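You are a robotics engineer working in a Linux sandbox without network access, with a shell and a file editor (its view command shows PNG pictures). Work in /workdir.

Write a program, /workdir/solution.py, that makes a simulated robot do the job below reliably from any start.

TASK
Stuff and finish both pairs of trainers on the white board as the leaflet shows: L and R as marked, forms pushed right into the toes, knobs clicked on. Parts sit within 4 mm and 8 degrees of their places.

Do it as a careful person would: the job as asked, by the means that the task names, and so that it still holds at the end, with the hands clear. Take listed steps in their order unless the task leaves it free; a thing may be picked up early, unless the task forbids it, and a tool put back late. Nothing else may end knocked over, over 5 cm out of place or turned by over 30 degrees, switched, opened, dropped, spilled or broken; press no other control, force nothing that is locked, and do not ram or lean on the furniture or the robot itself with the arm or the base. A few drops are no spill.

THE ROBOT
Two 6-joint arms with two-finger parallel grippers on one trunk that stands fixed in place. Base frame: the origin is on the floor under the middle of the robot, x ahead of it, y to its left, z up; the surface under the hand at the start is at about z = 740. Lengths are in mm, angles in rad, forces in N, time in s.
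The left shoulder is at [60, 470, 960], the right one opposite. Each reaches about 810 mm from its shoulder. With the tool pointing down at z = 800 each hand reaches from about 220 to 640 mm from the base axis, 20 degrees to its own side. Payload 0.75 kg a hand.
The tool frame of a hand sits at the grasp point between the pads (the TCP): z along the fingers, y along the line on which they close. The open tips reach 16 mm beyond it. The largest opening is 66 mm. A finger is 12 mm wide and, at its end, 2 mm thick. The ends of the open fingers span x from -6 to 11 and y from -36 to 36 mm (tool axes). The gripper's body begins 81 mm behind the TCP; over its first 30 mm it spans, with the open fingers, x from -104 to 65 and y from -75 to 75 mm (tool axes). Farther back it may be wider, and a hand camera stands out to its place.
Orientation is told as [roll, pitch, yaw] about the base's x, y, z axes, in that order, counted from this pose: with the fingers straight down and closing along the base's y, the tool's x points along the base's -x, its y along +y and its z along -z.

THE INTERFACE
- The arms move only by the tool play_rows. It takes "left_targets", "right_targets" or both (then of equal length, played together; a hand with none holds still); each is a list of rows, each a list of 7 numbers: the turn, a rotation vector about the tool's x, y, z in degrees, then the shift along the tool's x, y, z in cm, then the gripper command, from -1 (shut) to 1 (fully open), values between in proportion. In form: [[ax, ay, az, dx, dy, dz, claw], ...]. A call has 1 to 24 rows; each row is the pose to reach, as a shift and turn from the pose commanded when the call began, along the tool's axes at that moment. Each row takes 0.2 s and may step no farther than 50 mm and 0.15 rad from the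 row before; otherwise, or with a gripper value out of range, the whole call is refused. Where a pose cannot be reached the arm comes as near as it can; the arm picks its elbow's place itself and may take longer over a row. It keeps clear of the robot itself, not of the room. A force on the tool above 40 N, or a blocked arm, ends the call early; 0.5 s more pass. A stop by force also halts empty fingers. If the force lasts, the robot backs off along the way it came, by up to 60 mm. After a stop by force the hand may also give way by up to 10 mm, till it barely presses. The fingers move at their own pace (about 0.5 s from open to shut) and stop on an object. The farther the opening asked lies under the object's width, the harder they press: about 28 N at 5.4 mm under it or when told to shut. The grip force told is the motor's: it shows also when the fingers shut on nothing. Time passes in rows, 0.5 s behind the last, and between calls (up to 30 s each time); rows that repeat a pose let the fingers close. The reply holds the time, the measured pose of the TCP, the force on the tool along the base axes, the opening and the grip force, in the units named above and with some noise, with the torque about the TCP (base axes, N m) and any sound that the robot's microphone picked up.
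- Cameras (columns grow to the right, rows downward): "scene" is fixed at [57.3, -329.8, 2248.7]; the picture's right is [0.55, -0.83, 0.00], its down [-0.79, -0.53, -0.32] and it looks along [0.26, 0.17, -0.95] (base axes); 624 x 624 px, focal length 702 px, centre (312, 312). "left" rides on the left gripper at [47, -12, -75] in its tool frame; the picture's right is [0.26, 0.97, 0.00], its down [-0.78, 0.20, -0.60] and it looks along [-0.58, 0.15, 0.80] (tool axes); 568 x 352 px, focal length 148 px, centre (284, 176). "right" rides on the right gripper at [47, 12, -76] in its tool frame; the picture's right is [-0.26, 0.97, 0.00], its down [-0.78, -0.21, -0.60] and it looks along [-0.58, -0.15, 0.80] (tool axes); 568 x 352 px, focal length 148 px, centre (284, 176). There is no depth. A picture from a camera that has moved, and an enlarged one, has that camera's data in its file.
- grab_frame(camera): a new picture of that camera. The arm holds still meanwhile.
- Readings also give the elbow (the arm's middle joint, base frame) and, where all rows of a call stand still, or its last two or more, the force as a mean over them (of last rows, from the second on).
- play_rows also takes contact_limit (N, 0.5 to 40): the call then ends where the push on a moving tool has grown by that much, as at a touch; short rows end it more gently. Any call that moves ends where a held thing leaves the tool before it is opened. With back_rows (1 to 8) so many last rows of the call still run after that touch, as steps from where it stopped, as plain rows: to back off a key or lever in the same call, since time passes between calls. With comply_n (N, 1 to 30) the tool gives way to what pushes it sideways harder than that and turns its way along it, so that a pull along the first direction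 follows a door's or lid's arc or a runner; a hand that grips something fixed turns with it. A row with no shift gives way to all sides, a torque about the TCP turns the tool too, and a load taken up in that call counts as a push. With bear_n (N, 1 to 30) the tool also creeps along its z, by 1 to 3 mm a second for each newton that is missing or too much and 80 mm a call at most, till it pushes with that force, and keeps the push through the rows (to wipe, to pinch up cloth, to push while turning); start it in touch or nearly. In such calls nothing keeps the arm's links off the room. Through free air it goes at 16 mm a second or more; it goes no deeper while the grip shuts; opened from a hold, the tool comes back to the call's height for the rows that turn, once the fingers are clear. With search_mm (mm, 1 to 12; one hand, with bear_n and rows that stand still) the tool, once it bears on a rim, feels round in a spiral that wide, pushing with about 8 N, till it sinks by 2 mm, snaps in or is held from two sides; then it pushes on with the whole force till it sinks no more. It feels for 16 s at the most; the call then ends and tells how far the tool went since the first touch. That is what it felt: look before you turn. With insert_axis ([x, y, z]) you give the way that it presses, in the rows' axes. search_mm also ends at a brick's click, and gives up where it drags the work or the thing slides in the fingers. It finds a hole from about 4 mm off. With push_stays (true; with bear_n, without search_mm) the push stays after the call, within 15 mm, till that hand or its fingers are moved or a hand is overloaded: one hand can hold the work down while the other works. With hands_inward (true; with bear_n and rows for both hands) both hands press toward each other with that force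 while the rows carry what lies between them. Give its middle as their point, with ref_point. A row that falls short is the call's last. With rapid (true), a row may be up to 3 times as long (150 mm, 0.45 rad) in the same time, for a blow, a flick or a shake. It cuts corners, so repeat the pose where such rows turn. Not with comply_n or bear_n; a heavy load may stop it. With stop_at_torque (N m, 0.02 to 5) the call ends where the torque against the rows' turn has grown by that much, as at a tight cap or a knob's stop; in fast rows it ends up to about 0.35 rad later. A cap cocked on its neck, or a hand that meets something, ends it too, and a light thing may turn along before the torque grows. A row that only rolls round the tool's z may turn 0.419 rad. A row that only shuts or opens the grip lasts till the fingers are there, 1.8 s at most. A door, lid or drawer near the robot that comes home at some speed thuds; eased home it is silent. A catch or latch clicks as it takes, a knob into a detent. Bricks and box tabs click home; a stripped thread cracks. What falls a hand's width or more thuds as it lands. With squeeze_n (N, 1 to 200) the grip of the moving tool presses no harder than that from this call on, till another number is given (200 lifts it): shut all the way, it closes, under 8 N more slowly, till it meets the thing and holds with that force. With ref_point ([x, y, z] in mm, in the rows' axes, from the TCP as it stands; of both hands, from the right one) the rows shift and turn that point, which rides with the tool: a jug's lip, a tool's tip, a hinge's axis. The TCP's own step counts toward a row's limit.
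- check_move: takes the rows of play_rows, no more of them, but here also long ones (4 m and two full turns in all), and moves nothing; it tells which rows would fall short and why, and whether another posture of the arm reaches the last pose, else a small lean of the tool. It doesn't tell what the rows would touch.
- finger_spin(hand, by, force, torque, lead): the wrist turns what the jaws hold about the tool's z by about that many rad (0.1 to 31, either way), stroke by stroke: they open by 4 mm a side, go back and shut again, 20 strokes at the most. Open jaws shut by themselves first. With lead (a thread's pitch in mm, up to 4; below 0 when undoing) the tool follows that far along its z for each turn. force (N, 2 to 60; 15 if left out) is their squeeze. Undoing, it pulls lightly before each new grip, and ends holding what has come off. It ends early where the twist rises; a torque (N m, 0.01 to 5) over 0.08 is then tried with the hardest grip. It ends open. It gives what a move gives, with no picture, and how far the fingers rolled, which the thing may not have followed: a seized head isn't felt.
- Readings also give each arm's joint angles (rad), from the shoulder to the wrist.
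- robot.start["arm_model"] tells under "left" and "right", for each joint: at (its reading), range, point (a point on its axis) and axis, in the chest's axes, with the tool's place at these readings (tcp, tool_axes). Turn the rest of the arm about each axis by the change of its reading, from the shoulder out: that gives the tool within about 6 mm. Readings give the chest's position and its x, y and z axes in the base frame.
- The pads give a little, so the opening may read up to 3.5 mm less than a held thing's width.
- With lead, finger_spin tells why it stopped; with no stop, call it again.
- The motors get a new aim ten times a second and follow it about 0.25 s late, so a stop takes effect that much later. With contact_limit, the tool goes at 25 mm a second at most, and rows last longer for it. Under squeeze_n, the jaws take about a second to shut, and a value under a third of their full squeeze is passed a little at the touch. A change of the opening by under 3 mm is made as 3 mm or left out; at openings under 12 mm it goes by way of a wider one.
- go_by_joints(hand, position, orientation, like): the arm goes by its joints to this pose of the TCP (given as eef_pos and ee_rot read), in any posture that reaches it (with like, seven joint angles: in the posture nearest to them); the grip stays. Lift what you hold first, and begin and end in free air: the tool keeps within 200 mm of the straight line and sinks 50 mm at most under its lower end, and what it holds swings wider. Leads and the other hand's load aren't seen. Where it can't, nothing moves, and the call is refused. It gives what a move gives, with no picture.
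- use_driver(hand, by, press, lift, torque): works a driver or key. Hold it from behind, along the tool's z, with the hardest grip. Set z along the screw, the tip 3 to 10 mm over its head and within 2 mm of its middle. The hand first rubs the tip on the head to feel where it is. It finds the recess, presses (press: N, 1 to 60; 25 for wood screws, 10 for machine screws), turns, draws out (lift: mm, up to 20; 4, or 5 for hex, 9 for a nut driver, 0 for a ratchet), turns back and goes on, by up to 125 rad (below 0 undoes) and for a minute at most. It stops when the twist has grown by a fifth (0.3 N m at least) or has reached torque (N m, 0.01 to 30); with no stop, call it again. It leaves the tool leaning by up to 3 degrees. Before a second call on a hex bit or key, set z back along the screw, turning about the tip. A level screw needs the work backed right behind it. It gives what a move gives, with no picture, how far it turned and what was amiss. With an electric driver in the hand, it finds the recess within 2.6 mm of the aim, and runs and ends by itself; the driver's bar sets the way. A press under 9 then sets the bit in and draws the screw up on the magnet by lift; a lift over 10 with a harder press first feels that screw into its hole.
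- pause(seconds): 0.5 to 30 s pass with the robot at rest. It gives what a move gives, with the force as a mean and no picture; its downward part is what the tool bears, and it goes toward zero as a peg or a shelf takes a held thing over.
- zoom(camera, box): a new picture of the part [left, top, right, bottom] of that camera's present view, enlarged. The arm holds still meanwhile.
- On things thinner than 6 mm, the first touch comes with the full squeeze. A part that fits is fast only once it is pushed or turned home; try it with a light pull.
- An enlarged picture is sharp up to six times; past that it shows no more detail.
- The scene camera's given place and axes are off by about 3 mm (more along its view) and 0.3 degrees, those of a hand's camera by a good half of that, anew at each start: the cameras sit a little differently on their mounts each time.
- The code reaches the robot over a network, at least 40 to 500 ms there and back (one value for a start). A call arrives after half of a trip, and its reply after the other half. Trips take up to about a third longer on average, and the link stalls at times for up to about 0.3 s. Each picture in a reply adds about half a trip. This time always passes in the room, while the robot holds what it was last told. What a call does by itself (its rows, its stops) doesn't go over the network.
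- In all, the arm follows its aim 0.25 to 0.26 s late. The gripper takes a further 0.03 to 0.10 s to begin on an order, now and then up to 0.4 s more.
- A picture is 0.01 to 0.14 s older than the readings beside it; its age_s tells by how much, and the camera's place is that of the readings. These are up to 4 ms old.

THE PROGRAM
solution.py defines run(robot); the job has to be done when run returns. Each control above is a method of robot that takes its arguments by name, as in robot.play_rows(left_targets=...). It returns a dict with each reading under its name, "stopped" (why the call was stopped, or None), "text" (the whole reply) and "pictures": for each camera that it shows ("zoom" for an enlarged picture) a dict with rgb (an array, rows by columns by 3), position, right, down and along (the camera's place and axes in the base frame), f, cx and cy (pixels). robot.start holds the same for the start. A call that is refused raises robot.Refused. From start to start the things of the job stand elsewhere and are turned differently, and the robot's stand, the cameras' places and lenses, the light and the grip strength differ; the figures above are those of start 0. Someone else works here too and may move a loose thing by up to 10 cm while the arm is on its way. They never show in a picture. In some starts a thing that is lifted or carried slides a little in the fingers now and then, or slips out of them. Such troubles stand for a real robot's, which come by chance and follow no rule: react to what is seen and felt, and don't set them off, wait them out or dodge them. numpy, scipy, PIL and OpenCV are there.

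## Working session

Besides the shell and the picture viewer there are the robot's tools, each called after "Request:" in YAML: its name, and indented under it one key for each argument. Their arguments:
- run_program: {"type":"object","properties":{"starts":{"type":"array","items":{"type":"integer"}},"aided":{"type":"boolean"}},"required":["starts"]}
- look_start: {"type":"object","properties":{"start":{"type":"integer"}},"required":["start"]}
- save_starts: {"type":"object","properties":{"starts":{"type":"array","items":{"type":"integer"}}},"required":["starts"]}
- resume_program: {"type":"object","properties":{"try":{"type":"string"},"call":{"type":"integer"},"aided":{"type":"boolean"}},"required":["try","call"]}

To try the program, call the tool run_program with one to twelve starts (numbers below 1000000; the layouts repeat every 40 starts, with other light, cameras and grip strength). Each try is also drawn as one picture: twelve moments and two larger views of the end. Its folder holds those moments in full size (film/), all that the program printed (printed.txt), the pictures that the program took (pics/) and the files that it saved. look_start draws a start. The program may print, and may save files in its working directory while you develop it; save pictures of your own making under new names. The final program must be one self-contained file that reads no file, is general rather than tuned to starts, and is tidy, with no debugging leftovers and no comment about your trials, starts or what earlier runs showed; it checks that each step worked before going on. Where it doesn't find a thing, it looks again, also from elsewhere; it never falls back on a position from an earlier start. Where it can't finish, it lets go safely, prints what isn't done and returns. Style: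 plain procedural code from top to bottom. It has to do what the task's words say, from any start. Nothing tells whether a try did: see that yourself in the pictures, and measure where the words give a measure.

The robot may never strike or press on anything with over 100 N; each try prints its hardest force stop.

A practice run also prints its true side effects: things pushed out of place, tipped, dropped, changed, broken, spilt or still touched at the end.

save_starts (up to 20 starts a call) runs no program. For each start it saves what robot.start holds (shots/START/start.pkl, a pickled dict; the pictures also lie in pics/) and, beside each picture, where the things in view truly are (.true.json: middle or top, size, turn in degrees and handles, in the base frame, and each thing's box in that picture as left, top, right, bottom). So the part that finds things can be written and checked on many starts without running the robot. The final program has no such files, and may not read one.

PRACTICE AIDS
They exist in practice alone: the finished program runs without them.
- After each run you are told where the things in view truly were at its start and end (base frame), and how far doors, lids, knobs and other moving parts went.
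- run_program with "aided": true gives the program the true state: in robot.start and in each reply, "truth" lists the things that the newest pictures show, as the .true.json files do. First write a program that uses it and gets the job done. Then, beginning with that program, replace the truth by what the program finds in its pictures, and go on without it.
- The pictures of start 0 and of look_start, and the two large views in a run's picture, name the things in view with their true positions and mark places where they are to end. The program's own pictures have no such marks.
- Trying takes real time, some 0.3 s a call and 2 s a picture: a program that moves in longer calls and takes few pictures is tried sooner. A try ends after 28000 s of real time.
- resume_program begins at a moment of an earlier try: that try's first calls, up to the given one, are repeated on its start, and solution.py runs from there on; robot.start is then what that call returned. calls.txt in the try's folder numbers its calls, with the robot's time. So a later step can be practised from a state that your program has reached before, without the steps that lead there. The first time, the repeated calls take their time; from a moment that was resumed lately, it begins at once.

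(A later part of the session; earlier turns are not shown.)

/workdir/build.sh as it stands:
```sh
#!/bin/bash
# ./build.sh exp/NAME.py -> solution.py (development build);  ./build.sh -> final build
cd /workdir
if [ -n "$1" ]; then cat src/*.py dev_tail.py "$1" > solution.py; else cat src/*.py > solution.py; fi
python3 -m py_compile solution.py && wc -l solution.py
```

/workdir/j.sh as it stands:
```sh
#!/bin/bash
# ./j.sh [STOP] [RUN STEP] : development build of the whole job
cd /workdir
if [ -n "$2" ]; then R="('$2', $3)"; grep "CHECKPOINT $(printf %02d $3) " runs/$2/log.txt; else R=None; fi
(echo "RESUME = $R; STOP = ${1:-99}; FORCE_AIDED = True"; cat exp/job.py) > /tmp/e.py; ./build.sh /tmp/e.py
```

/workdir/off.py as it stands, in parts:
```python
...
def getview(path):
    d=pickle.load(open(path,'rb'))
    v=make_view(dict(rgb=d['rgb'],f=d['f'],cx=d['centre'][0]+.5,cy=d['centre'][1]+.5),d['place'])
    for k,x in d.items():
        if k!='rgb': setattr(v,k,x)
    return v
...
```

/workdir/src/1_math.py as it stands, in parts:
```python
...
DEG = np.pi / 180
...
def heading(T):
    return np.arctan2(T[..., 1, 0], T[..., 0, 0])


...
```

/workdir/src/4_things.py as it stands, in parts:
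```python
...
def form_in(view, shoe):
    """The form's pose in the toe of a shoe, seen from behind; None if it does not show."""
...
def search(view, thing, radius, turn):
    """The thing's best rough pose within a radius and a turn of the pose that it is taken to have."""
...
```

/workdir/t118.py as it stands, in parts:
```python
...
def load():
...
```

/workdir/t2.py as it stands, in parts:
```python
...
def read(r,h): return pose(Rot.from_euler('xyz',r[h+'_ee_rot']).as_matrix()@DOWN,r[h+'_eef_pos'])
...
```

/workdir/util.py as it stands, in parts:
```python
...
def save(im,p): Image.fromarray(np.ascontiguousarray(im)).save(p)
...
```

```bash
cd /workdir; cat > t121.py <<'E'
exec(open('/workdir/t118.py').read().split("if __name__")[0])
D=load(); n=0
for d in D:
    if d['old'] is None:
        v=getview(d['p']); v.blurred={}; t0=time.time(); F=form_in(v,v.thing)
        print(d['p'][5:-9], None if F is None else np.round([F[0,3],F[1,3],heading(F)/DEG],1), d['true'], '%.1fs'%(time.time()-t0))
E
head -20 off.py; python3 t121.py
```

```text
"offline helper: loads the real code"
import pickle,glob,json,sys
import util
for f in sorted(glob.glob('/workdir/src/*.py')): exec(compile(open(f).read(),f,'exec'))
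np.set_printoptions(precision=2,suppress=True,linewidth=200)
def getview(path):
    d=pickle.load(open(path,'rb'))
    v=make_view(dict(rgb=d['rgb'],f=d['f'],cx=d['centre'][0]+.5,cy=d['centre'][1]+.5),d['place'])
    for k,x in d.items():
        if k!='rgb': setattr(v,k,x)
    return v
def views(run,tag='*'): return [getview(p) for p in sorted(glob.glob(f'/workdir/runs/{run}/v*_{tag}.pkl'))]
def img(v,g=0.7,mask=False):
    im=(255*(v.rgb/255)**g).astype(np.uint8)
    if mask: im[~v.free]=im[~v.free]//2+np.array([90,0,0],np.uint8)
    return im
def draw(im,v,P,col=(255,255,0),r=0,k=1):
    uv,d=pixels(v,np.asarray(P)[...,:3].reshape(-1,3))
    for (a,b),z in zip(uv,d):
        if z>5 and abs(a)<3000 and abs(b)<3000: cv2.circle(im,(int(round((a+.5)*k-.5)),int(round((b+.5)*k-.5))),r,col,-1)
078_start200/v0324 [39.6 -0.6  2. ] [39.8 -3.4 -1. ] 0.2s
078_start204/v0648 [39.  -2.4  0. ] [39.1 -0.9  2. ] 0.2s
078_start204/v0651 [38.4 -2.4  0. ] [39.1 -0.9  2. ] 0.1s
078_start213/v0264 [42.6  0.6 -2. ] [42.1  1.8 -1. ] 0.1s
078_start213/v0502 [47.4  0.6 -6. ] [48.1  2.  -5. ] 0.2s
078_start214/v0488 [45.  6.  4.] [45.   3.5  2. ] 0.1s
078_start214/v0491 [45.   5.4  4. ] [45.   3.5  2. ] 0.1s
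079_start246/v0401 [39.6 -1.2  2. ] None 0.1s
079_start253/v0261 [39.6  2.4 -2. ] None 0.1s
079_start253/v0791 [39.6 -0.6  4. ] None 0.1s
079_start253/v0838 [43.2  1.8  4. ] None 0.1s
079_start253/v0863 [45.   1.2  6. ] None 0.1s
079_start258/v0505 [38.4 -0.   2. ] None 0.1s
079_start258/v0530 [43.2  2.4  0. ] None 0.1s
079_start258/v0533 [43.2  2.4  0. ] None 0.1s
080_start22/v0407 None None 0.1s
080_start22/v0439 None None 0.1s
080_start22/v0457 None None 0.1s
080_start22/v0460 None None 0.1s
080_start298/v0674 [40.8  5.4  4. ] None 0.1s
080_start298/v0677 [40.2  5.4  4. ] None 0.1s
080_start298/v0699 [45.6  4.8  2. ] None 0.1s
080_start298/v0702 [45.   5.4  2. ] None 0.1s
```

```bash
cd /workdir; cp -r src bak/src_14; ./j.sh
```

```text
2360 solution.py
```

Request:
run_program:
  starts: [323,326,332,334,336,338,343,333,340,344,327,331]

```text
start 323: the program ran to its end; ended at 2115 s after 1262 calls; force stops 0; side effects: none; picture: runs/081_start323/film.png
truly, at the start (base frame, mm): small black trainer middle [591.0, -303.0, 787.0], turned -63.0 degrees; small shoe form middle [494.0, 424.0, 756.0], turned 129.0 degrees; small black trainer middle [725.0, 436.0, 787.0], turned 48.0 degrees; small shoe form middle [472.0, 287.0, 756.0], turned -153.0 degrees; small orange trainer middle [657.0, 233.0, 787.0], turned 79.0 degrees; small shoe form middle [407.0, -296.0, 756.0], turned 19.0 degrees; small orange trainer middle [675.0, -515.0, 787.0], turned 101.0 degrees; small shoe form middle [410.0, -450.0, 756.0], turned 4.0 degrees; black size ring middle [423.0, -134.0, 747.0], turned -43.0 degrees; orange size ring middle [386.0, -80.0, 747.0], turned -86.0 degrees; yellow lot card middle [413.0, -195.0, 782.0], turned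 -5.0 degrees; lacing knob middle [422.0, 150.0, 746.0], turned -76.0 degrees; lacing knob middle [440.0, 64.0, 746.0], turned -53.0 degrees; lacing knob middle [379.0, 20.0, 746.0], turned 79.0 degrees; lacing knob middle [431.0, -21.0, 746.0], turned -29.0 degrees; card stand middle [413.0, -195.0, 749.0], turned -5.0 degrees
truly, at the end (base frame, mm): small black trainer middle [591.0, 115.0, 795.0], turned -90.0 degrees; small black trainer middle [591.0, 16.0, 795.0], turned -92.0 degrees; small shoe form middle [636.0, 115.0, 783.0], turned -89.0 degrees; small orange trainer middle [591.0, -86.0, 795.0], turned -89.0 degrees; small shoe form middle [638.0, -184.0, 783.0], turned -85.0 degrees; small orange trainer middle [591.0, -184.0, 795.0], turned -90.0 degrees; small shoe form middle [637.0, -85.0, 783.0], turned -87.0 degrees; black size ring middle [477.0, 65.0, 763.0], turned 2.0 degrees; orange size ring middle [478.0, -136.0, 763.0], turned -86.0 degrees; yellow lot card middle [706.0, -36.0, 793.0], turned 90.0 degrees; lacing knob middle [632.0, 15.0, 822.0], turned -106.0 degrees; lacing knob middle [632.0, 116.0, 822.0], turned -64.0 degrees; lacing knob middle [633.0, -85.0, 822.0], turned 129.0 degrees; lacing knob middle [632.0, -185.0, 822.0], turned -13.0 degrees
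truly, parts that move: small orange left trainer tongue turns from -40 (shut) to 75 (open) degrees: 0 at the start, -0.5 to 49.7 on the way, 0.8 at the end; small black left trainer tongue turns from -40 (shut) to 75 (open) degrees: 0 at the start, -0.3 to 54 on the way, 0.3 at the end; small black right trainer tongue turns from -40 (shut) to 75 (open) degrees: 0 at the start, -0.5 to 58.1 on the way, 0.5 at the end; small orange right trainer tongue turns from -40 (shut) to 75 (open) degrees: 0 at the start, -3 to 53.2 on the way, 0.4 at the end
Trouble: the left arm was stopped: stopped in row 1 (left hand): the held thing left the tool; the commanded pose is now the measured one

start 326: the program ran to its end; ended at 2008 s after 1118 calls; force stops 0; side effects: none; picture: runs/081_start326/film.png
truly, at the start (base frame, mm): small black trainer middle [584.0, -252.0, 787.0], turned -90.0 degrees; small shoe form middle [455.0, 475.0, 756.0], turned -19.0 degrees; small black trainer middle [639.0, 444.0, 787.0], turned -107.0 degrees; small shoe form middle [420.0, 271.0, 756.0], turned 177.0 degrees; small orange trainer middle [586.0, 282.0, 787.0], turned -93.0 degrees; small shoe form middle [409.0, -289.0, 756.0], turned 1.0 degrees; small orange trainer middle [609.0, -479.0, 787.0], turned -120.0 degrees; small shoe form middle [422.0, -424.0, 756.0], turned -20.0 degrees; black size ring middle [398.0, -86.0, 747.0], turned 142.0 degrees; orange size ring middle [433.0, -30.0, 747.0], turned -113.0 degrees; yellow lot card middle [401.0, -145.0, 782.0], turned 0.0 degrees; lacing knob middle [412.0, 177.0, 746.0], turned -155.0 degrees; lacing knob middle [402.0, 128.0, 746.0], turned -93.0 degrees; lacing knob middle [429.0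, 73.0, 746.0], turned -141.0 degrees; lacing knob middle [404.0, 23.0, 746.0], turned -97.0 degrees; small black left trainer tongue middle [586.0, -251.0, 805.0], turned to 0.0 degrees (shut -40.0, open 75.0)
truly, at the end (base frame, mm): small black trainer middle [589.0, 165.0, 795.0], turned -90.0 degrees; small shoe form middle [634.0, 165.0, 783.0], turned -89.0 degrees; small black trainer middle [590.0, 67.0, 795.0], turned -92.0 degrees; small shoe form middle [634.0, 64.0, 783.0], turned -94.0 degrees; small orange trainer middle [590.0, -38.0, 795.0], turned -89.0 degrees; small shoe form middle [636.0, -136.0, 783.0], turned -89.0 degrees; small orange trainer middle [591.0, -135.0, 795.0], turned -91.0 degrees; small shoe form middle [635.0, -36.0, 783.0], turned -87.0 degrees; black size ring middle [476.0, 115.0, 763.0], turned 172.0 degrees; orange size ring middle [476.0, -85.0, 763.0], turned -109.0 degrees; yellow lot card middle [706.0, 14.0, 793.0], turned 90.0 degrees; lacing knob middle [631.0, 65.0, 822.0], turned 105.0 degrees; lacing knob middle [630.0, 165.0, 822.0], turned 164.0 degrees; lacing knob middle [632.0, -136.0, 822.0], turned -144.0 degrees; lacing knob middle [631.0, -36.0, 822.0], turned -85.0 degrees
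truly, parts that move: small black left trainer tongue turns from -40 (shut) to 75 (open) degrees: 0 at the start, -1.2 to 54 on the way, 0.7 at the end; small orange left trainer tongue turns from -40 (shut) to 75 (open) degrees: 0 at the start, -4.9 to 54.6 on the way, 0.9 at the end; small black right trainer tongue turns from -40 (shut) to 75 (open) degrees: 0 at the start, -0.3 to 55.5 on the way, 0.5 at the end; small orange right trainer tongue turns from -40 (shut) to 75 (open) degrees: 0 at the start, -0.3 to 54 on the way, 0.7 at the end
Trouble: the right arm was stopped: stopped in row 6 (right hand): the held thing left the tool; the commanded pose is now the measured one

start 332: the program ran to its end; ended at 1808 s after 1151 calls; force stops 0; side effects: none; picture: runs/081_start332/film.png
truly, at the start (base frame, mm): small black trainer middle [624.0, -252.0, 787.0], turned 73.0 degrees; small shoe form middle [473.0, 474.0, 756.0], turned -6.0 degrees; small black trainer middle [673.0, 539.0, 787.0], turned 171.0 degrees; small shoe form middle [485.0, 340.0, 756.0], turned 164.0 degrees; small orange trainer middle [691.0, 354.0, 787.0], turned -91.0 degrees; small shoe form middle [411.0, -201.0, 756.0], turned -8.0 degrees; small orange trainer middle [672.0, -402.0, 787.0], turned 85.0 degrees; small shoe form middle [426.0, -367.0, 756.0], turned -20.0 degrees; black size ring middle [396.0, -8.0, 747.0], turned 170.0 degrees; orange size ring middle [408.0, 47.0, 747.0], turned 18.0 degrees; yellow lot card middle [414.0, -74.0, 782.0], turned 24.0 degrees; lacing knob middle [413.0, 285.0, 746.0], turned -83.0 degrees; lacing knob middle [396.0, 181.0, 746.0], turned 112.0 degrees; lacing knob middle [383.0, 101.0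, 746.0], turned -58.0 degrees; lacing knob middle [440.0, 105.0, 746.0], turned 22.0 degrees; card stand middle [414.0, -74.0, 749.0], turned 24.0 degrees
truly, at the end (base frame, mm): small black trainer middle [590.0, 214.0, 795.0], turned -89.0 degrees; small shoe form middle [634.0, 113.0, 783.0], turned -93.0 degrees; small black trainer middle [590.0, 116.0, 795.0], turned -92.0 degrees; small shoe form middle [634.0, 213.0, 783.0], turned -88.0 degrees; small orange trainer middle [590.0, 15.0, 795.0], turned -90.0 degrees; small shoe form middle [636.0, -86.0, 783.0], turned -93.0 degrees; small orange trainer middle [590.0, -85.0, 795.0], turned -91.0 degrees; small shoe form middle [635.0, 16.0, 783.0], turned -89.0 degrees; black size ring middle [476.0, 165.0, 763.0], turned 171.0 degrees; orange size ring middle [478.0, -36.0, 763.0], turned 3.0 degrees; yellow lot card middle [703.0, 66.0, 793.0], turned 90.0 degrees; lacing knob middle [631.0, 114.0, 822.0], turned -159.0 degrees; lacing knob middle [631.0, 15.0, 822.0], turned 144.0 degrees; lacing knob middle [632.0, -86.0, 822.0], turned -117.0 degrees; lacing knob middle [631.0, 215.0, 822.0], turned 23.0 degrees
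truly, parts that move: small orange left trainer tongue turns from -40 (shut) to 75 (open) degrees: 0 at the start, -0.8 to 62.7 on the way, 0.4 at the end; small black left trainer tongue turns from -40 (shut) to 75 (open) degrees: 0 at the start, -2 to 54.6 on the way, 0.8 at the end; small black right trainer tongue turns from -40 (shut) to 75 (open) degrees: 0 at the start, 0 to 52.5 on the way, 0.5 at the end; small orange right trainer tongue turns from -40 (shut) to 75 (open) degrees: 0 at the start, -0.6 to 60.4 on the way, 0.9 at the end
Trouble: the left arm was stopped: out of reach

start 334: the program ran to its end; ended at 1853 s after 1212 calls; force stops 0; side effects: none; picture: runs/081_start334/film.png
truly, at the start (base frame, mm): small black trainer middle [598.0, -252.0, 787.0], turned -81.0 degrees; small shoe form middle [382.0, 423.0, 756.0], turned 54.0 degrees; small black trainer middle [576.0, 479.0, 787.0], turned 34.0 degrees; small shoe form middle [448.0, 284.0, 756.0], turned 161.0 degrees; small orange trainer middle [663.0, 273.0, 787.0], turned 98.0 degrees; small shoe form middle [435.0, -261.0, 756.0], turned -2.0 degrees; small orange trainer middle [618.0, -413.0, 787.0], turned -68.0 degrees; small shoe form middle [402.0, -432.0, 756.0], turned -4.0 degrees; black size ring middle [432.0, -73.0, 747.0], turned 63.0 degrees; orange size ring middle [367.0, -90.0, 747.0], turned 46.0 degrees; yellow lot card middle [418.0, -153.0, 782.0], turned 0.0 degrees; lacing knob middle [404.0, 187.0, 746.0], turned -23.0 degrees; lacing knob middle [445.0, 117.0, 746.0], turned -78.0 degrees; lacing knob middle [412.0, 67.0, 746.0], turned -154.0 degrees; lacing knob middle [404.0, -16.0, 746.0], turned -70.0 degrees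; card stand middle [418.0, -153.0, 749.0], turned 0.0 degrees
truly, at the end (base frame, mm): small black trainer middle [591.0, 163.0, 795.0], turned -89.0 degrees; small shoe form middle [635.0, 163.0, 783.0], turned -91.0 degrees; small black trainer middle [590.0, 66.0, 795.0], turned -90.0 degrees; small shoe form middle [635.0, 64.0, 783.0], turned -90.0 degrees; small orange trainer middle [590.0, -36.0, 795.0], turned -90.0 degrees; small shoe form middle [634.0, -137.0, 783.0], turned -92.0 degrees; small orange trainer middle [589.0, -135.0, 795.0], turned -90.0 degrees; small shoe form middle [636.0, -37.0, 783.0], turned -88.0 degrees; black size ring middle [477.0, 115.0, 763.0], turned 79.0 degrees; orange size ring middle [476.0, -86.0, 763.0], turned 45.0 degrees; yellow lot card middle [703.0, 14.0, 793.0], turned 90.0 degrees; lacing knob middle [631.0, 66.0, 822.0], turned -78.0 degrees; lacing knob middle [632.0, 164.0, 822.0], turned -122.0 degrees; lacing knob middle [630.0, -136.0, 822.0], turned -155.0 degrees; lacing knob middle [631.0, -36.0, 822.0], turned -28.0 degrees
truly, parts that move: small orange left trainer tongue turns from -40 (shut) to 75 (open) degrees: 0 at the start, -2.5 to 55.1 on the way, 0.8 at the end; small black left trainer tongue turns from -40 (shut) to 75 (open) degrees: 0 at the start, 0 to 49 on the way, 0.5 at the end; small black right trainer tongue turns from -40 (shut) to 75 (open) degrees: 0 at the start, -0.8 to 56.5 on the way, 0.4 at the end; small orange right trainer tongue turns from -40 (shut) to 75 (open) degrees: 0 at the start, -0.8 to 54.5 on the way, 0.4 at the end
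Trouble: the right arm was stopped: stopped in row 5 (right hand): the held thing left the tool; the commanded pose is now the measured one

start 336: the program ran to its end; ended at 2255 s after 1260 calls; force stops 0; side effects: none; picture: runs/081_start336/film.png
truly, at the start (base frame, mm): small black trainer middle [690.0, -251.0, 787.0], turned -99.0 degrees; small shoe form middle [434.0, 490.0, 756.0], turned -134.0 degrees; small black trainer middle [629.0, 483.0, 787.0], turned -141.0 degrees; small shoe form middle [414.0, 316.0, 756.0], turned 162.0 degrees; small orange trainer middle [587.0, 310.0, 787.0], turned -88.0 degrees; small shoe form middle [435.0, -254.0, 756.0], turned -5.0 degrees; small orange trainer middle [708.0, -416.0, 787.0], turned -71.0 degrees; small shoe form middle [458.0, -485.0, 756.0], turned 168.0 degrees; black size ring middle [433.0, 20.0, 747.0], turned 137.0 degrees; orange size ring middle [439.0, -51.0, 747.0], turned 152.0 degrees; yellow lot card middle [407.0, -115.0, 782.0], turned -17.0 degrees; lacing knob middle [390.0, 210.0, 746.0], turned 117.0 degrees; lacing knob middle [444.0, 164.0, 746.0], turned 15.0 degrees; lacing knob middle [432.0, 97.0, 746.0], turned -61.0 degrees; lacing knob middle [381.0, 24.0, 746.0], turned -91.0 degrees; card stand middle [407.0, -115.0, 749.0], turned -17.0 degrees
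truly, at the end (base frame, mm): small black trainer middle [591.0, 164.0, 795.0], turned -91.0 degrees; small shoe form middle [633.0, 162.0, 783.0], turned -89.0 degrees; small black trainer middle [590.0, 66.0, 795.0], turned -90.0 degrees; small shoe form middle [633.0, 63.0, 783.0], turned -91.0 degrees; small orange trainer middle [591.0, -37.0, 795.0], turned -89.0 degrees; small shoe form middle [635.0, -135.0, 783.0], turned -90.0 degrees; small orange trainer middle [590.0, -136.0, 795.0], turned -88.0 degrees; black size ring middle [477.0, 114.0, 763.0], turned 138.0 degrees; orange size ring middle [476.0, -85.0, 763.0], turned 149.0 degrees; yellow lot card middle [709.0, 16.0, 793.0], turned 90.0 degrees; lacing knob middle [631.0, 66.0, 822.0], turned -152.0 degrees; lacing knob middle [632.0, 164.0, 822.0], turned 10.0 degrees; lacing knob middle [631.0, -135.0, 822.0], turned -48.0 degrees; lacing knob middle [632.0, -36.0, 822.0], turned -78.0 degrees
truly, parts that move: small orange left trainer tongue turns from -40 (shut) to 75 (open) degrees: 0 at the start, -7.7 to 54.7 on the way, 0.3 at the end; small black left trainer tongue turns from -40 (shut) to 75 (open) degrees: 0 at the start, -3.8 to 57.6 on the way, 0.7 at the end; small black right trainer tongue turns from -40 (shut) to 75 (open) degrees: 0 at the start, -0.3 to 55.1 on the way, 0.3 at the end; small orange right trainer tongue turns from -40 (shut) to 75 (open) degrees: 0 at the start, -0.3 to 57 on the way, 0.7 at the end
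Trouble: the left arm was stopped: stopped in row 1 (left hand): the held thing left the tool; the commanded pose is now the measured one

start 338: the program ran to its end; ended at 1954 s after 1223 calls; force stops 1, the hardest at 40 N; side effects: none; picture: runs/081_start338/film.png
truly, at the start (base frame, mm): small black trainer middle [605.0, -330.0, 787.0], turned -85.0 degrees; small shoe form middle [409.0, 402.0, 756.0], turned -6.0 degrees; small black trainer middle [617.0, 422.0, 787.0], turned 173.0 degrees; small shoe form middle [423.0, 249.0, 756.0], turned 176.0 degrees; small orange trainer middle [587.0, 236.0, 787.0], turned -97.0 degrees; small shoe form middle [409.0, -315.0, 756.0], turned 0.0 degrees; small orange trainer middle [602.0, -488.0, 787.0], turned 73.0 degrees; small shoe form middle [406.0, -453.0, 756.0], turned 49.0 degrees; black size ring middle [378.0, -123.0, 747.0], turned -177.0 degrees; orange size ring middle [434.0, -84.0, 747.0], turned -72.0 degrees; yellow lot card middle [426.0, -186.0, 782.0], turned -3.0 degrees; lacing knob middle [424.0, 149.0, 746.0], turned -121.0 degrees; lacing knob middle [442.0, 39.0, 746.0], turned -110.0 degrees; lacing knob middle [382.0, 77.0, 746.0], turned 136.0 degrees; lacing knob middle [388.0, 16.0, 746.0], turned -34.0 degrees; card stand middle [426.0, -186.0, 749.0], turned -3.0 degrees
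truly, at the end (base frame, mm): small black trainer middle [591.0, 115.0, 795.0], turned -91.0 degrees; small shoe form middle [635.0, 16.0, 783.0], turned -92.0 degrees; small black trainer middle [589.0, 15.0, 795.0], turned -89.0 degrees; small shoe form middle [636.0, 114.0, 783.0], turned -91.0 degrees; small orange trainer middle [591.0, -87.0, 795.0], turned -89.0 degrees; small shoe form middle [635.0, -185.0, 783.0], turned -94.0 degrees; small orange trainer middle [590.0, -184.0, 795.0], turned -91.0 degrees; small shoe form middle [636.0, -85.0, 783.0], turned -87.0 degrees; black size ring middle [477.0, 64.0, 763.0], turned -88.0 degrees; orange size ring middle [477.0, -135.0, 763.0], turned -87.0 degrees; yellow lot card middle [706.0, -34.0, 793.0], turned 91.0 degrees; lacing knob middle [632.0, 114.0, 822.0], turned -161.0 degrees; lacing knob middle [631.0, 15.0, 822.0], turned -152.0 degrees; lacing knob middle [631.0, -185.0, 822.0], turned 41.0 degrees; lacing knob middle [632.0, -86.0, 822.0], turned -94.0 degrees
truly, parts that move: small orange left trainer tongue turns from -40 (shut) to 75 (open) degrees: 0 at the start, -3.9 to 54.2 on the way, 1.1 at the end; small black left trainer tongue turns from -40 (shut) to 75 (open) degrees: 0 at the start, -1.1 to 52 on the way, 0.5 at the end; small orange right trainer tongue turns from -40 (shut) to 75 (open) degrees: 0 at the start, -0.3 to 57.5 on the way, 0.2 at the end; small black right trainer tongue turns from -40 (shut) to 75 (open) degrees: 0 at the start, -1 to 56.4 on the way, 0.3 at the end
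Trouble: the left arm was stopped: stopped in row 4 (left hand): the held thing left the tool; the commanded pose is now the measured one
Trouble: the left arm was stopped: stopped in row 3 (left hand): the force on the tool passed its limit at 40 N (the readings are from after the stop); the commanded pose is now the measured one

start 343: the program ran to its end; ended at 1541 s after 1013 calls; force stops 0; side effects: none; picture: runs/081_start343/film.png
truly, at the start (base frame, mm): small black trainer middle [557.0, -346.0, 787.0], turned -100.0 degrees; small shoe form middle [424.0, 423.0, 756.0], turned 76.0 degrees; small black trainer middle [639.0, 389.0, 787.0], turned 20.0 degrees; small shoe form middle [384.0, 306.0, 756.0], turned -53.0 degrees; small orange trainer middle [555.0, 179.0, 787.0], turned -81.0 degrees; small shoe form middle [356.0, -363.0, 756.0], turned 3.0 degrees; small orange trainer middle [608.0, -567.0, 787.0], turned 138.0 degrees; small shoe form middle [435.0, -506.0, 756.0], turned 8.0 degrees; black size ring middle [335.0, -207.0, 747.0], turned -73.0 degrees; orange size ring middle [384.0, -132.0, 747.0], turned -109.0 degrees; yellow lot card middle [365.0, -261.0, 782.0], turned 7.0 degrees; lacing knob middle [374.0, 104.0, 746.0], turned -58.0 degrees; lacing knob middle [369.0, 40.0, 746.0], turned -79.0 degrees; lacing knob middle [373.0, -20.0, 746.0], turned -101.0 degrees; lacing knob middle [388.0, -187.0, 746.0], turned 51.0 degrees; small black left trainer tongue middle [559.0, -346.0, 805.0], turned to 0.0 degrees (shut -40.0, open 75.0)
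truly, at the end (base frame, mm): small black trainer middle [540.0, 65.0, 795.0], turned -91.0 degrees; small shoe form middle [584.0, -36.0, 783.0], turned -89.0 degrees; small black trainer middle [541.0, -36.0, 795.0], turned -90.0 degrees; small shoe form middle [588.0, 61.0, 783.0], turned -94.0 degrees; small orange trainer middle [539.0, -135.0, 795.0], turned -91.0 degrees; small shoe form middle [586.0, -236.0, 783.0], turned -89.0 degrees; small orange trainer middle [541.0, -234.0, 795.0], turned -91.0 degrees; black size ring middle [426.0, 15.0, 763.0], turned -70.0 degrees; orange size ring middle [426.0, -185.0, 763.0], turned -124.0 degrees; yellow lot card middle [658.0, -86.0, 794.0], turned 90.0 degrees; lacing knob middle [581.0, 64.0, 822.0], turned -130.0 degrees; lacing knob middle [581.0, -135.0, 822.0], turned -80.0 degrees; lacing knob middle [582.0, -36.0, 822.0], turned -71.0 degrees; lacing knob middle [582.0, -235.0, 822.0], turned -132.0 degrees
truly, parts that move: small black left trainer tongue turns from -40 (shut) to 75 (open) degrees: 0 at the start, -0.3 to 53.1 on the way, 0.7 at the end; small orange left trainer tongue turns from -40 (shut) to 75 (open) degrees: 0 at the start, -0.3 to 54.5 on the way, 0.9 at the end; small orange right trainer tongue turns from -40 (shut) to 75 (open) degrees: 0 at the start, -0.5 to 54.3 on the way, 1 at the end; small black right trainer tongue turns from -40 (shut) to 75 (open) degrees: 0 at the start, -0.5 to 58 on the way, 0.3 at the end
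Trouble: the right arm was stopped: stopped in row 4 (right hand): the held thing left the tool; the commanded pose is now the measured one

start 333: the program ran to its end; ended at 2061 s after 1153 calls; force stops 0; side effects: none; picture: runs/081_start333/film.png
truly, at the start (base frame, mm): small black trainer middle [564.0, -136.0, 787.0], turned -94.0 degrees; small shoe form middle [372.0, 548.0, 756.0], turned -29.0 degrees; small black trainer middle [601.0, 597.0, 787.0], turned -126.0 degrees; small shoe form middle [365.0, 394.0, 756.0], turned -85.0 degrees; small orange trainer middle [577.0, 393.0, 787.0], turned -105.0 degrees; small shoe form middle [386.0, -168.0, 756.0], turned -3.0 degrees; small orange trainer middle [618.0, -348.0, 787.0], turned 162.0 degrees; small shoe form middle [461.0, -306.0, 756.0], turned 52.0 degrees; black size ring middle [327.0, 24.0, 747.0], turned -58.0 degrees; orange size ring middle [344.0, 90.0, 747.0], turned 43.0 degrees; yellow lot card middle [366.0, -57.0, 782.0], turned 1.0 degrees; lacing knob middle [380.0, 315.0, 746.0], turned 23.0 degrees; lacing knob middle [364.0, 234.0, 746.0], turned 50.0 degrees; lacing knob middle [392.0, 150.0, 746.0], turned 110.0 degrees; lacing knob middle [375.0, 36.0, 746.0], turned -179.0 degrees; card stand middle [366.0, -57.0, 749.0], turned 1.0 degrees
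truly, at the end (base frame, mm): small black trainer middle [539.0, 265.0, 795.0], turned -89.0 degrees; small shoe form middle [584.0, 267.0, 783.0], turned -87.0 degrees; small black trainer middle [540.0, 166.0, 795.0], turned -91.0 degrees; small shoe form middle [586.0, 165.0, 783.0], turned -94.0 degrees; small orange trainer middle [538.0, 64.0, 795.0], turned -90.0 degrees; small shoe form middle [582.0, 66.0, 783.0], turned -89.0 degrees; small orange trainer middle [540.0, -35.0, 795.0], turned -90.0 degrees; small shoe form middle [587.0, -35.0, 783.0], turned -86.0 degrees; black size ring middle [426.0, 215.0, 763.0], turned -72.0 degrees; orange size ring middle [427.0, 14.0, 763.0], turned 40.0 degrees; yellow lot card middle [656.0, 115.0, 793.0], turned 90.0 degrees; lacing knob middle [581.0, 165.0, 822.0], turned -51.0 degrees; lacing knob middle [580.0, 266.0, 822.0], turned 50.0 degrees; lacing knob middle [580.0, 65.0, 822.0], turned 54.0 degrees; lacing knob middle [581.0, -36.0, 822.0], turned -137.0 degrees
truly, parts that move: small orange left trainer tongue turns from -40 (shut) to 75 (open) degrees: 0 at the start, -0.6 to 63.4 on the way, 1.5 at the end; small black left trainer tongue turns from -40 (shut) to 75 (open) degrees: 0 at the start, -1.4 to 53.8 on the way, 0.9 at the end; small black right trainer tongue turns from -40 (shut) to 75 (open) degrees: 0 at the start, -0.3 to 54.1 on the way, 0.9 at the end; small orange right trainer tongue turns from -40 (shut) to 75 (open) degrees: 0 at the start, 0 to 50 on the way, 0.5 at the end
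Trouble: the left arm was stopped: stopped in row 4 (left hand): the held thing left the tool; the commanded pose is now the measured one

start 340: the program ran to its end; ended at 1824 s after 1060 calls; force stops 0; side effects: none; picture: runs/081_start340/film.png
truly, at the start (base frame, mm): small black trainer middle [631.0, -221.0, 787.0], turned -84.0 degrees; small shoe form middle [367.0, 506.0, 756.0], turned 173.0 degrees; small black trainer middle [577.0, 545.0, 787.0], turned 128.0 degrees; small shoe form middle [363.0, 368.0, 756.0], turned 60.0 degrees; small orange trainer middle [581.0, 344.0, 787.0], turned -102.0 degrees; small shoe form middle [400.0, -203.0, 756.0], turned 18.0 degrees; small orange trainer middle [576.0, -401.0, 787.0], turned 140.0 degrees; small shoe form middle [378.0, -364.0, 756.0], turned 16.0 degrees; black size ring middle [330.0, 63.0, 747.0], turned -15.0 degrees; orange size ring middle [314.0, 120.0, 747.0], turned 29.0 degrees; yellow lot card middle [367.0, -76.0, 782.0], turned -29.0 degrees; lacing knob middle [350.0, 243.0, 746.0], turned 170.0 degrees; lacing knob middle [409.0, 280.0, 746.0], turned -79.0 degrees; lacing knob middle [366.0, 139.0, 746.0], turned -85.0 degrees; lacing knob middle [393.0, 87.0, 746.0], turned 38.0 degrees; card stand middle [367.0, -76.0, 749.0], turned -29.0 degrees
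truly, at the end (base frame, mm): small black trainer middle [542.0, 213.0, 795.0], turned -89.0 degrees; small shoe form middle [587.0, 215.0, 783.0], turned -88.0 degrees; small black trainer middle [540.0, 116.0, 795.0], turned -90.0 degrees; small shoe form middle [585.0, 16.0, 783.0], turned -89.0 degrees; small orange trainer middle [540.0, 15.0, 795.0], turned -90.0 degrees; small shoe form middle [585.0, 115.0, 783.0], turned -94.0 degrees; small orange trainer middle [540.0, -85.0, 795.0], turned -91.0 degrees; small shoe form middle [584.0, -87.0, 783.0], turned -90.0 degrees; black size ring middle [427.0, 165.0, 763.0], turned 4.0 degrees; orange size ring middle [427.0, -36.0, 763.0], turned -48.0 degrees; yellow lot card middle [656.0, 66.0, 793.0], turned 90.0 degrees; lacing knob middle [581.0, 115.0, 822.0], turned 92.0 degrees; lacing knob middle [581.0, 16.0, 822.0], turned -45.0 degrees; lacing knob middle [581.0, -86.0, 822.0], turned -88.0 degrees; lacing knob middle [583.0, 214.0, 822.0], turned 39.0 degrees
truly, parts that move: small orange left trainer tongue turns from -40 (shut) to 75 (open) degrees: 0 at the start, -2.4 to 55.5 on the way, 0.4 at the end; small black left trainer tongue turns from -40 (shut) to 75 (open) degrees: 0 at the start, -6.2 to 54.5 on the way, 0.6 at the end; small black right trainer tongue turns from -40 (shut) to 75 (open) degrees: 0 at the start, -0.3 to 54.5 on the way, 0.4 at the end; small orange right trainer tongue turns from -40 (shut) to 75 (open) degrees: 0.2 at the start, -0.8 to 63.9 on the way, 0.9 at the end
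Trouble: the orange R shoe is not where it was

start 344: the program ran to its end; ended at 1625 s after 992 calls; force stops 0; side effects: none; picture: runs/081_start344/film.png
truly, at the start (base frame, mm): small black trainer middle [517.0, -249.0, 787.0], turned -76.0 degrees; small shoe form middle [332.0, 511.0, 756.0], turned 159.0 degrees; small black trainer middle [530.0, 526.0, 787.0], turned 77.0 degrees; small shoe form middle [389.0, 371.0, 756.0], turned 159.0 degrees; small orange trainer middle [591.0, 362.0, 787.0], turned 108.0 degrees; small shoe form middle [303.0, -154.0, 756.0], turned 1.0 degrees; small orange trainer middle [496.0, -425.0, 787.0], turned -87.0 degrees; small shoe form middle [325.0, -316.0, 756.0], turned 16.0 degrees; black size ring middle [330.0, 243.0, 747.0], turned -102.0 degrees; orange size ring middle [285.0, 23.0, 747.0], turned -51.0 degrees; yellow lot card middle [305.0, -49.0, 782.0], turned -25.0 degrees; lacing knob middle [292.0, 319.0, 746.0], turned -108.0 degrees; lacing knob middle [304.0, 174.0, 746.0], turned 153.0 degrees; lacing knob middle [275.0, 110.0, 746.0], turned 140.0 degrees; lacing knob middle [336.0, 31.0, 746.0], turned -91.0 degrees; card stand middle [305.0, -49.0, 749.0], turned -25.0 degrees
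truly, at the end (base frame, mm): small black trainer middle [490.0, 214.0, 795.0], turned -90.0 degrees; small shoe form middle [536.0, 117.0, 783.0], turned -94.0 degrees; small black trainer middle [490.0, 117.0, 795.0], turned -91.0 degrees; small shoe form middle [536.0, 213.0, 783.0], turned -85.0 degrees; small orange trainer middle [489.0, 15.0, 795.0], turned -91.0 degrees; small shoe form middle [536.0, -82.0, 783.0], turned -87.0 degrees; small orange trainer middle [492.0, -85.0, 795.0], turned -88.0 degrees; small shoe form middle [536.0, 12.0, 783.0], turned -87.0 degrees; black size ring middle [378.0, 164.0, 763.0], turned -115.0 degrees; orange size ring middle [378.0, -34.0, 763.0], turned 52.0 degrees; yellow lot card middle [604.0, 66.0, 794.0], turned 90.0 degrees; lacing knob middle [531.0, 116.0, 822.0], turned 87.0 degrees; lacing knob middle [530.0, 14.0, 822.0], turned 50.0 degrees; lacing knob middle [533.0, -84.0, 822.0], turned 140.0 degrees; lacing knob middle [531.0, 215.0, 822.0], turned -90.0 degrees
truly, parts that move: small orange left trainer tongue turns from -40 (shut) to 75 (open) degrees: 0 at the start, -1.2 to 53.9 on the way, 0.3 at the end; small black left trainer tongue turns from -40 (shut) to 75 (open) degrees: 0 at the start, -6.8 to 54.1 on the way, 0.6 at the end; small black right trainer tongue turns from -40 (shut) to 75 (open) degrees: 0 at the start, -0.3 to 53.9 on the way, 0.9 at the end; small orange right trainer tongue turns from -40 (shut) to 75 (open) degrees: 0 at the start, -0.3 to 54.2 on the way, 0.9 at the end

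start 327: the program ran to its end; ended at 117 s after 98 calls; force stops 0; side effects: none; picture: runs/081_start327/film.png
truly, at the start (base frame, mm): small black trainer middle [478.0, -195.0, 787.0], turned -99.0 degrees; small shoe form middle [348.0, 574.0, 756.0], turned 51.0 degrees; small black trainer middle [584.0, 555.0, 787.0], turned 65.0 degrees; small shoe form middle [321.0, 329.0, 756.0], turned -10.0 degrees; small orange trainer middle [561.0, 364.0, 787.0], turned -117.0 degrees; small shoe form middle [294.0, -253.0, 756.0], turned 20.0 degrees; small orange trainer middle [673.0, -348.0, 787.0], turned -79.0 degrees; small shoe form middle [366.0, -401.0, 756.0], turned 96.0 degrees; black size ring middle [336.0, -19.0, 747.0], turned -1.0 degrees; orange size ring middle [287.0, 23.0, 747.0], turned 170.0 degrees; yellow lot card middle [300.0, -92.0, 782.0], turned 7.0 degrees; lacing knob middle [392.0, 290.0, 746.0], turned -94.0 degrees; lacing knob middle [343.0, 160.0, 746.0], turned 144.0 degrees; lacing knob middle [284.0, 146.0, 746.0], turned 138.0 degrees; lacing knob middle [345.0, 107.0, 746.0], turned -162.0 degrees; card stand middle [300.0, -92.0, 749.0], turned 7.0 degrees
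truly, at the end (base frame, mm): small black trainer middle [478.0, -195.0, 787.0], turned -99.0 degrees; small shoe form middle [348.0, 574.0, 756.0], turned 51.0 degrees; small black trainer middle [584.0, 555.0, 787.0], turned 65.0 degrees; small shoe form middle [321.0, 329.0, 756.0], turned -10.0 degrees; small orange trainer middle [561.0, 364.0, 787.0], turned -117.0 degrees; small shoe form middle [294.0, -253.0, 756.0], turned 20.0 degrees; small orange trainer middle [673.0, -348.0, 787.0], turned -79.0 degrees; small shoe form middle [366.0, -401.0, 756.0], turned 96.0 degrees; black size ring middle [336.0, -19.0, 747.0], turned -1.0 degrees; orange size ring middle [287.0, 23.0, 747.0], turned 170.0 degrees; yellow lot card middle [300.0, -92.0, 782.0], turned 7.0 degrees; lacing knob middle [392.0, 290.0, 746.0], turned -94.0 degrees; lacing knob middle [343.0, 160.0, 746.0], turned 144.0 degrees; lacing knob middle [284.0, 146.0, 746.0], turned 138.0 degrees; lacing knob middle [345.0, 107.0, 746.0], turned -162.0 degrees
truly, parts that move: small black left trainer tongue turns from -40 (shut) to 75 (open) degrees: 0 at the start, 0 to 0 on the way, 0 at the end
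Trouble: the board is not to be seen
Trouble: the board is not to be seen
Trouble: the board is not to be seen
Trouble: the board is not to be seen
Trouble: the board is not to be seen
Trouble: the board is not to be seen
Trouble: the board is not to be seen
line 2117, in get_ready
    S.room = bare_room()
             ~~~~~~~~~^^
  File "solution.py", line 1080, in bare_room
    x, y = (apply(inv(S.board), np.c_[cells, np.zeros(len(cells))])[:, :2]).T
                      ^^^^^^^
AttributeError: 'types.SimpleNamespace' object has no attribute 'board'

start 331: the program ran to its end; ended at 1549 s after 941 calls; force stops 0; side effects: none; picture: runs/081_start331/film.png
truly, at the start (base frame, mm): small black trainer middle [492.0, -325.0, 787.0], turned 89.0 degrees; small shoe form middle [319.0, 404.0, 756.0], turned 15.0 degrees; small black trainer middle [609.0, 369.0, 787.0], turned 76.0 degrees; small shoe form middle [281.0, 261.0, 756.0], turned -167.0 degrees; small orange trainer middle [451.0, 217.0, 787.0], turned 94.0 degrees; small shoe form middle [285.0, -380.0, 756.0], turned 68.0 degrees; small orange trainer middle [477.0, -515.0, 787.0], turned 41.0 degrees; small shoe form middle [291.0, -547.0, 756.0], turned 19.0 degrees; black size ring middle [213.0, 32.0, 747.0], turned 74.0 degrees; orange size ring middle [283.0, -45.0, 747.0], turned -138.0 degrees; yellow lot card middle [261.0, -254.0, 782.0], turned -4.0 degrees; lacing knob middle [281.0, 149.0, 746.0], turned 36.0 degrees; lacing knob middle [264.0, 78.0, 746.0], turned -76.0 degrees; lacing knob middle [291.0, 12.0, 746.0], turned 172.0 degrees; lacing knob middle [237.0, -128.0, 746.0], turned 165.0 degrees; small orange left trainer tongue middle [449.0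, 217.0, 805.0], turned to 0.0 degrees (shut -40.0, open 75.0)
truly, at the end (base frame, mm): small black trainer middle [441.0, 114.0, 795.0], turned -90.0 degrees; small shoe form middle [485.0, 115.0, 783.0], turned -88.0 degrees; small black trainer middle [441.0, 17.0, 795.0], turned -91.0 degrees; small shoe form middle [484.0, 15.0, 783.0], turned -94.0 degrees; small orange trainer middle [441.0, -87.0, 795.0], turned -90.0 degrees; small shoe form middle [487.0, -184.0, 783.0], turned -90.0 degrees; small orange trainer middle [441.0, -185.0, 795.0], turned -89.0 degrees; black size ring middle [326.0, 65.0, 763.0], turned -74.0 degrees; orange size ring middle [326.0, -135.0, 763.0], turned 161.0 degrees; yellow lot card middle [556.0, -36.0, 793.0], turned -90.0 degrees; lacing knob middle [482.0, 114.0, 822.0], turned 37.0 degrees; lacing knob middle [482.0, -184.0, 822.0], turned -31.0 degrees; lacing knob middle [482.0, 16.0, 822.0], turned 174.0 degrees; lacing knob middle [482.0, -87.0, 822.0], turned -44.0 degrees
truly, parts that move: small orange left trainer tongue turns from -40 (shut) to 75 (open) degrees: 0 at the start, -0.3 to 54.1 on the way, 1 at the end; small black left trainer tongue turns from -40 (shut) to 75 (open) degrees: 0 at the start, -0.3 to 53.5 on the way, 0.8 at the end; small orange right trainer tongue turns from -40 (shut) to 75 (open) degrees: 0 at the start, -0.9 to 54.2 on the way, -0.3 at the end; small black right trainer tongue turns from -40 (shut) to 75 (open) degrees: 0 at the start, -0.6 to 54.2 on the way, 0.3 at the end
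```

```bash
cd /workdir; ls runs/081_start327 runs/081_start327/pics | head -60; cat runs/081_start327/log.txt | head -30
```

```text
runs/081_start327:
calls.txt
film
film.png
log.txt
moves.pkl
pics
printed.txt
solution.py

runs/081_start327/pics:
000_left.json
000_left.png
000_right.json
000_right.png
000_scene.json
000_scene.png
004_scene.json
004_scene.png
005_zoom.json
005_zoom.png
007_left.json
007_left.png
010_zoom.json
010_zoom.png
011_zoom.json
011_zoom.png
013_right.json
013_right.png
016_zoom.json
016_zoom.png
017_zoom.json
017_zoom.png
020_scene.json
020_scene.png
021_zoom.json
021_zoom.png
023_left.json
023_left.png
026_zoom.json
026_zoom.png
027_zoom.json
027_zoom.png
029_right.json
029_right.png
032_zoom.json
032_zoom.png
033_zoom.json
033_zoom.png
036_scene.json
036_scene.png
037_zoom.json
037_zoom.png
039_left.json
039_left.png
042_zoom.json
042_zoom.png
043_zoom.json
043_zoom.png
045_right.json
[0] STEP 0 get_ready () cpu 1
[14] Trouble: the board is not to be seen
[28] Trouble: the board is not to be seen
[42] Trouble: the board is not to be seen
[56] Trouble: the board is not to be seen
[70] Trouble: the board is not to be seen
[84] Trouble: the board is not to be seen
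[98] Trouble: the board is not to be seen
Traceback (most recent call last):
  File "solution.py", line 2216, in run
    experiment(robot)
    ~~~~~~~~~~^^^^^^^
  File "solution.py", line 2342, in experiment
    ok = persist(*steps[i][1:], recover=survey)
  File "solution.py", line 2149, in persist
    if step(*arguments):
       ~~~~^^^^^^^^^^^^
  File "solution.py", line 2117, in get_ready
    S.room = bare_room()
             ~~~~~~~~~^^
  File "solution.py", line 1080, in bare_room
    x, y = (apply(inv(S.board), np.c_[cells, np.zeros(len(cells))])[:, :2]).T
                      ^^^^^^^
AttributeError: 'types.SimpleNamespace' object has no attribute 'board'
```

```bash
cd /workdir; python3 -c "
from PIL import Image
d='runs/081_start327/pics/'
ims=[Image.open(d+n).convert('RGB') for n in ('004_scene.png','005_zoom.png','007_left.png','011_zoom.png')]
W=Image.new('RGB',(1248,1248))
for i,im in enumerate(ims): W.paste(im,((i%2)*624,(i//2)*624))
W.save('w/a.png')"
```

```text
(no output)
```

View /workdir/w/a.png

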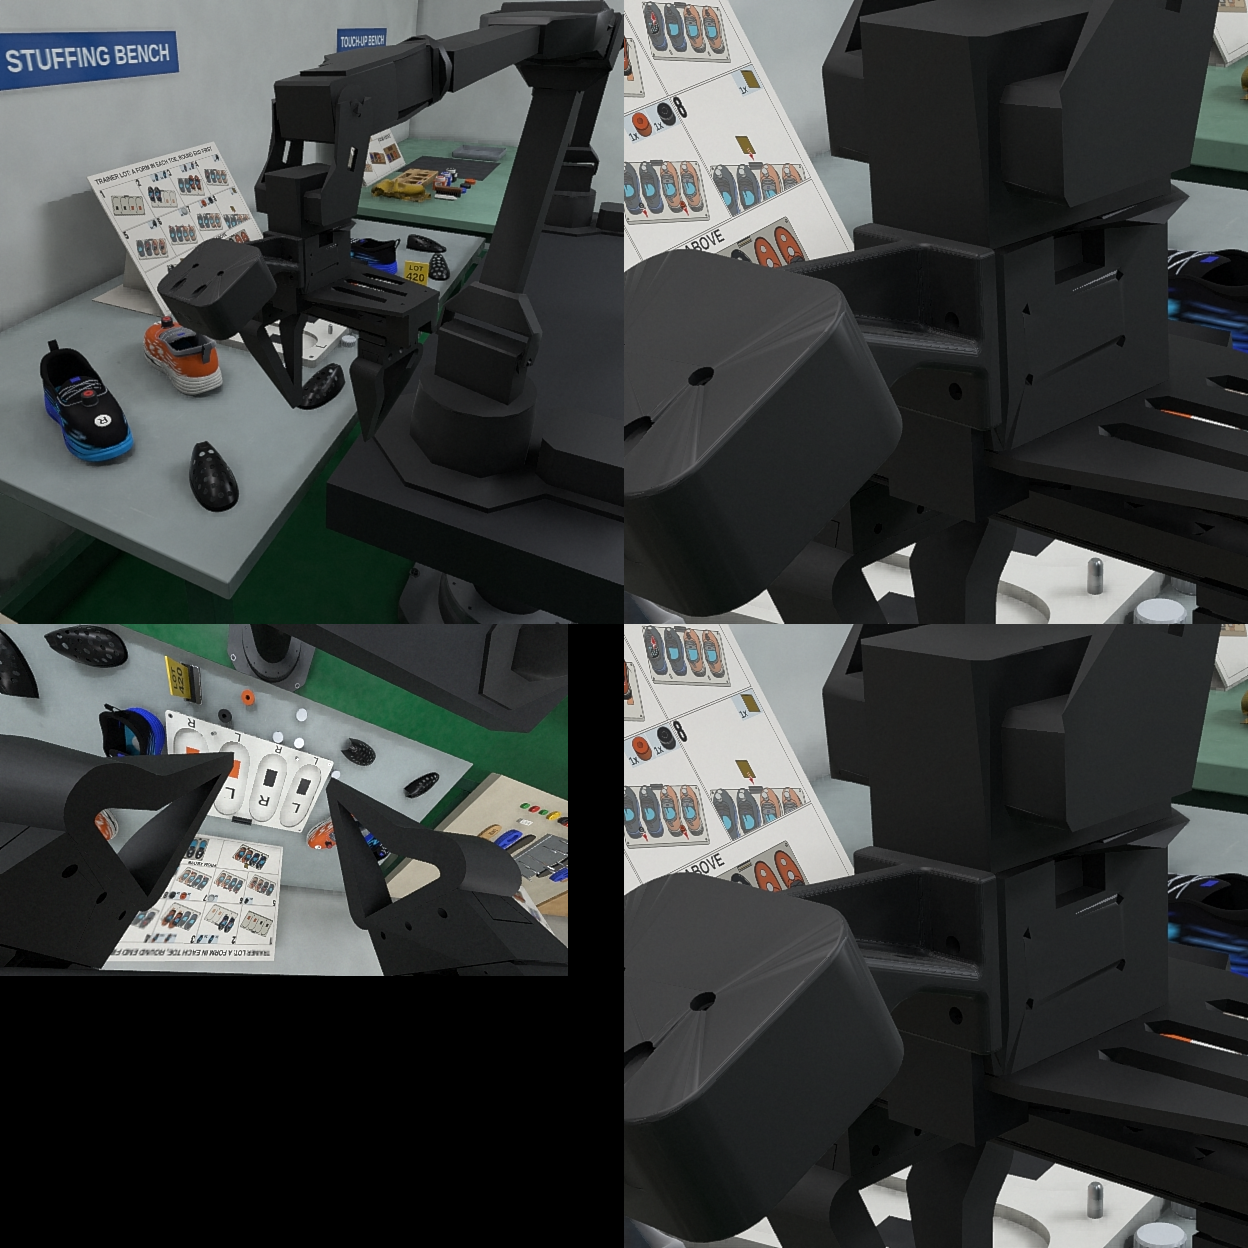

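```bash
cd /workdir; cat runs/081_start327/pics/000_scene.json; echo; python3 - <<'E'
import glob,json,numpy as np,re
np.set_printoptions(precision=2,suppress=True,linewidth=200)
seen={}
for f in glob.glob('runs/*/pics/000_scene.json')+glob.glob('shots/*/pics/*scene.json')+glob.glob('shots/*/*scene.json'):
    m=re.search(r'start(\d+)|shots/(\d+)',f); s=int(m[1] or m[2])
    if s not in seen: seen[s]=json.load(open(f))
print(len(seen))
for s in sorted(seen,key=lambda s:seen[s]['position'][2]):
    d=seen[s]; p=np.array(d['position'])
    print(s,p.round(0),np.array(d['along']),round(d['f'])) if p[2]<1900 else None
import pickle; pickle.dump(seen,open('w/scenes.pkl','wb'))
E
```

```text
{"position": [-25.7, 1043.0, 1263.1], "right": [-0.8933, -0.4494, 0.0], "down": [-0.1966, 0.3908, -0.8992], "along": [0.4042, -0.8033, -0.4375], "f": 595.6, "cx": 312.0, "cy": 312.0, "age_s": 0.031}
119
327 [ -26. 1043. 1263.] [ 0.4  -0.8  -0.44] 596
85 [ 172.  958. 1436.] [ 0.24 -0.75 -0.61] 688
4 [ 260.  860. 1441.] [ 0.11 -0.75 -0.65] 650
163 [ 131.  878. 1442.] [ 0.42 -0.71 -0.56] 722
139 [ 121.  958. 1470.] [ 0.34 -0.71 -0.62] 631
132 [ 205.  994. 1485.] [ 0.27 -0.76 -0.59] 689
19 [  40.  918. 1488.] [ 0.35 -0.69 -0.63] 632
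20 [  61.  937. 1499.] [ 0.38 -0.68 -0.62] 725
17 [ 335.  860. 1513.] [ 0.1  -0.71 -0.7 ] 560
257 [ 300. 1222. 1590.] [ 0.11 -0.81 -0.57] 834
45 [ 276.  866. 1603.] [ 0.14 -0.65 -0.75] 569
5 [ 130. 1257. 1618.] [ 0.22 -0.79 -0.57] 857
2 [ 146.  788. 1670.] [ 0.24 -0.6  -0.76] 597
58 [ 123. -658. 1693.] [ 0.34  0.49 -0.81] 535
57 [ 184. 1110. 1734.] [ 0.22 -0.71 -0.66] 786
1 [-140.  488. 1754.] [ 0.39 -0.46 -0.8 ] 602
43 [  23.  494. 1774.] [ 0.47 -0.39 -0.79] 612
332 [  71. 1186. 1778.] [ 0.35 -0.7  -0.62] 857
245 [ 179. 1139. 1805.] [ 0.19 -0.7  -0.69] 823
207 [ -10. -359. 1821.] [ 0.39  0.33 -0.86] 514
83 [  59. 1520. 1848.] [ 0.29 -0.79 -0.54] 857
49 [ 102. -440. 1862.] [ 0.25  0.24 -0.94] 551
97 [ 212.  370. 1872.] [ 0.23 -0.26 -0.94] 576
11 [ -32.  -66. 1876.] [ 0.34 -0.01 -0.94] 552
42 [  63. -140. 1890.] [ 0.26  0.15 -0.95] 507
344 [  34. -118. 1892.] [ 0.33  0.11 -0.94] 519
25 [ 259. -210. 1894.] [ 0.13  0.18 -0.97] 583
89 [ 185. -393. 1896.] [ 0.16  0.2  -0.97] 581
```

```bash
cd /workdir; ls shots | wc -l; ls shots | tr '\n' ' '
```

```text
20
0 1 10 11 12 13 14 15 16 17 18 19 2 3 4 5 6 7 8 9 
```

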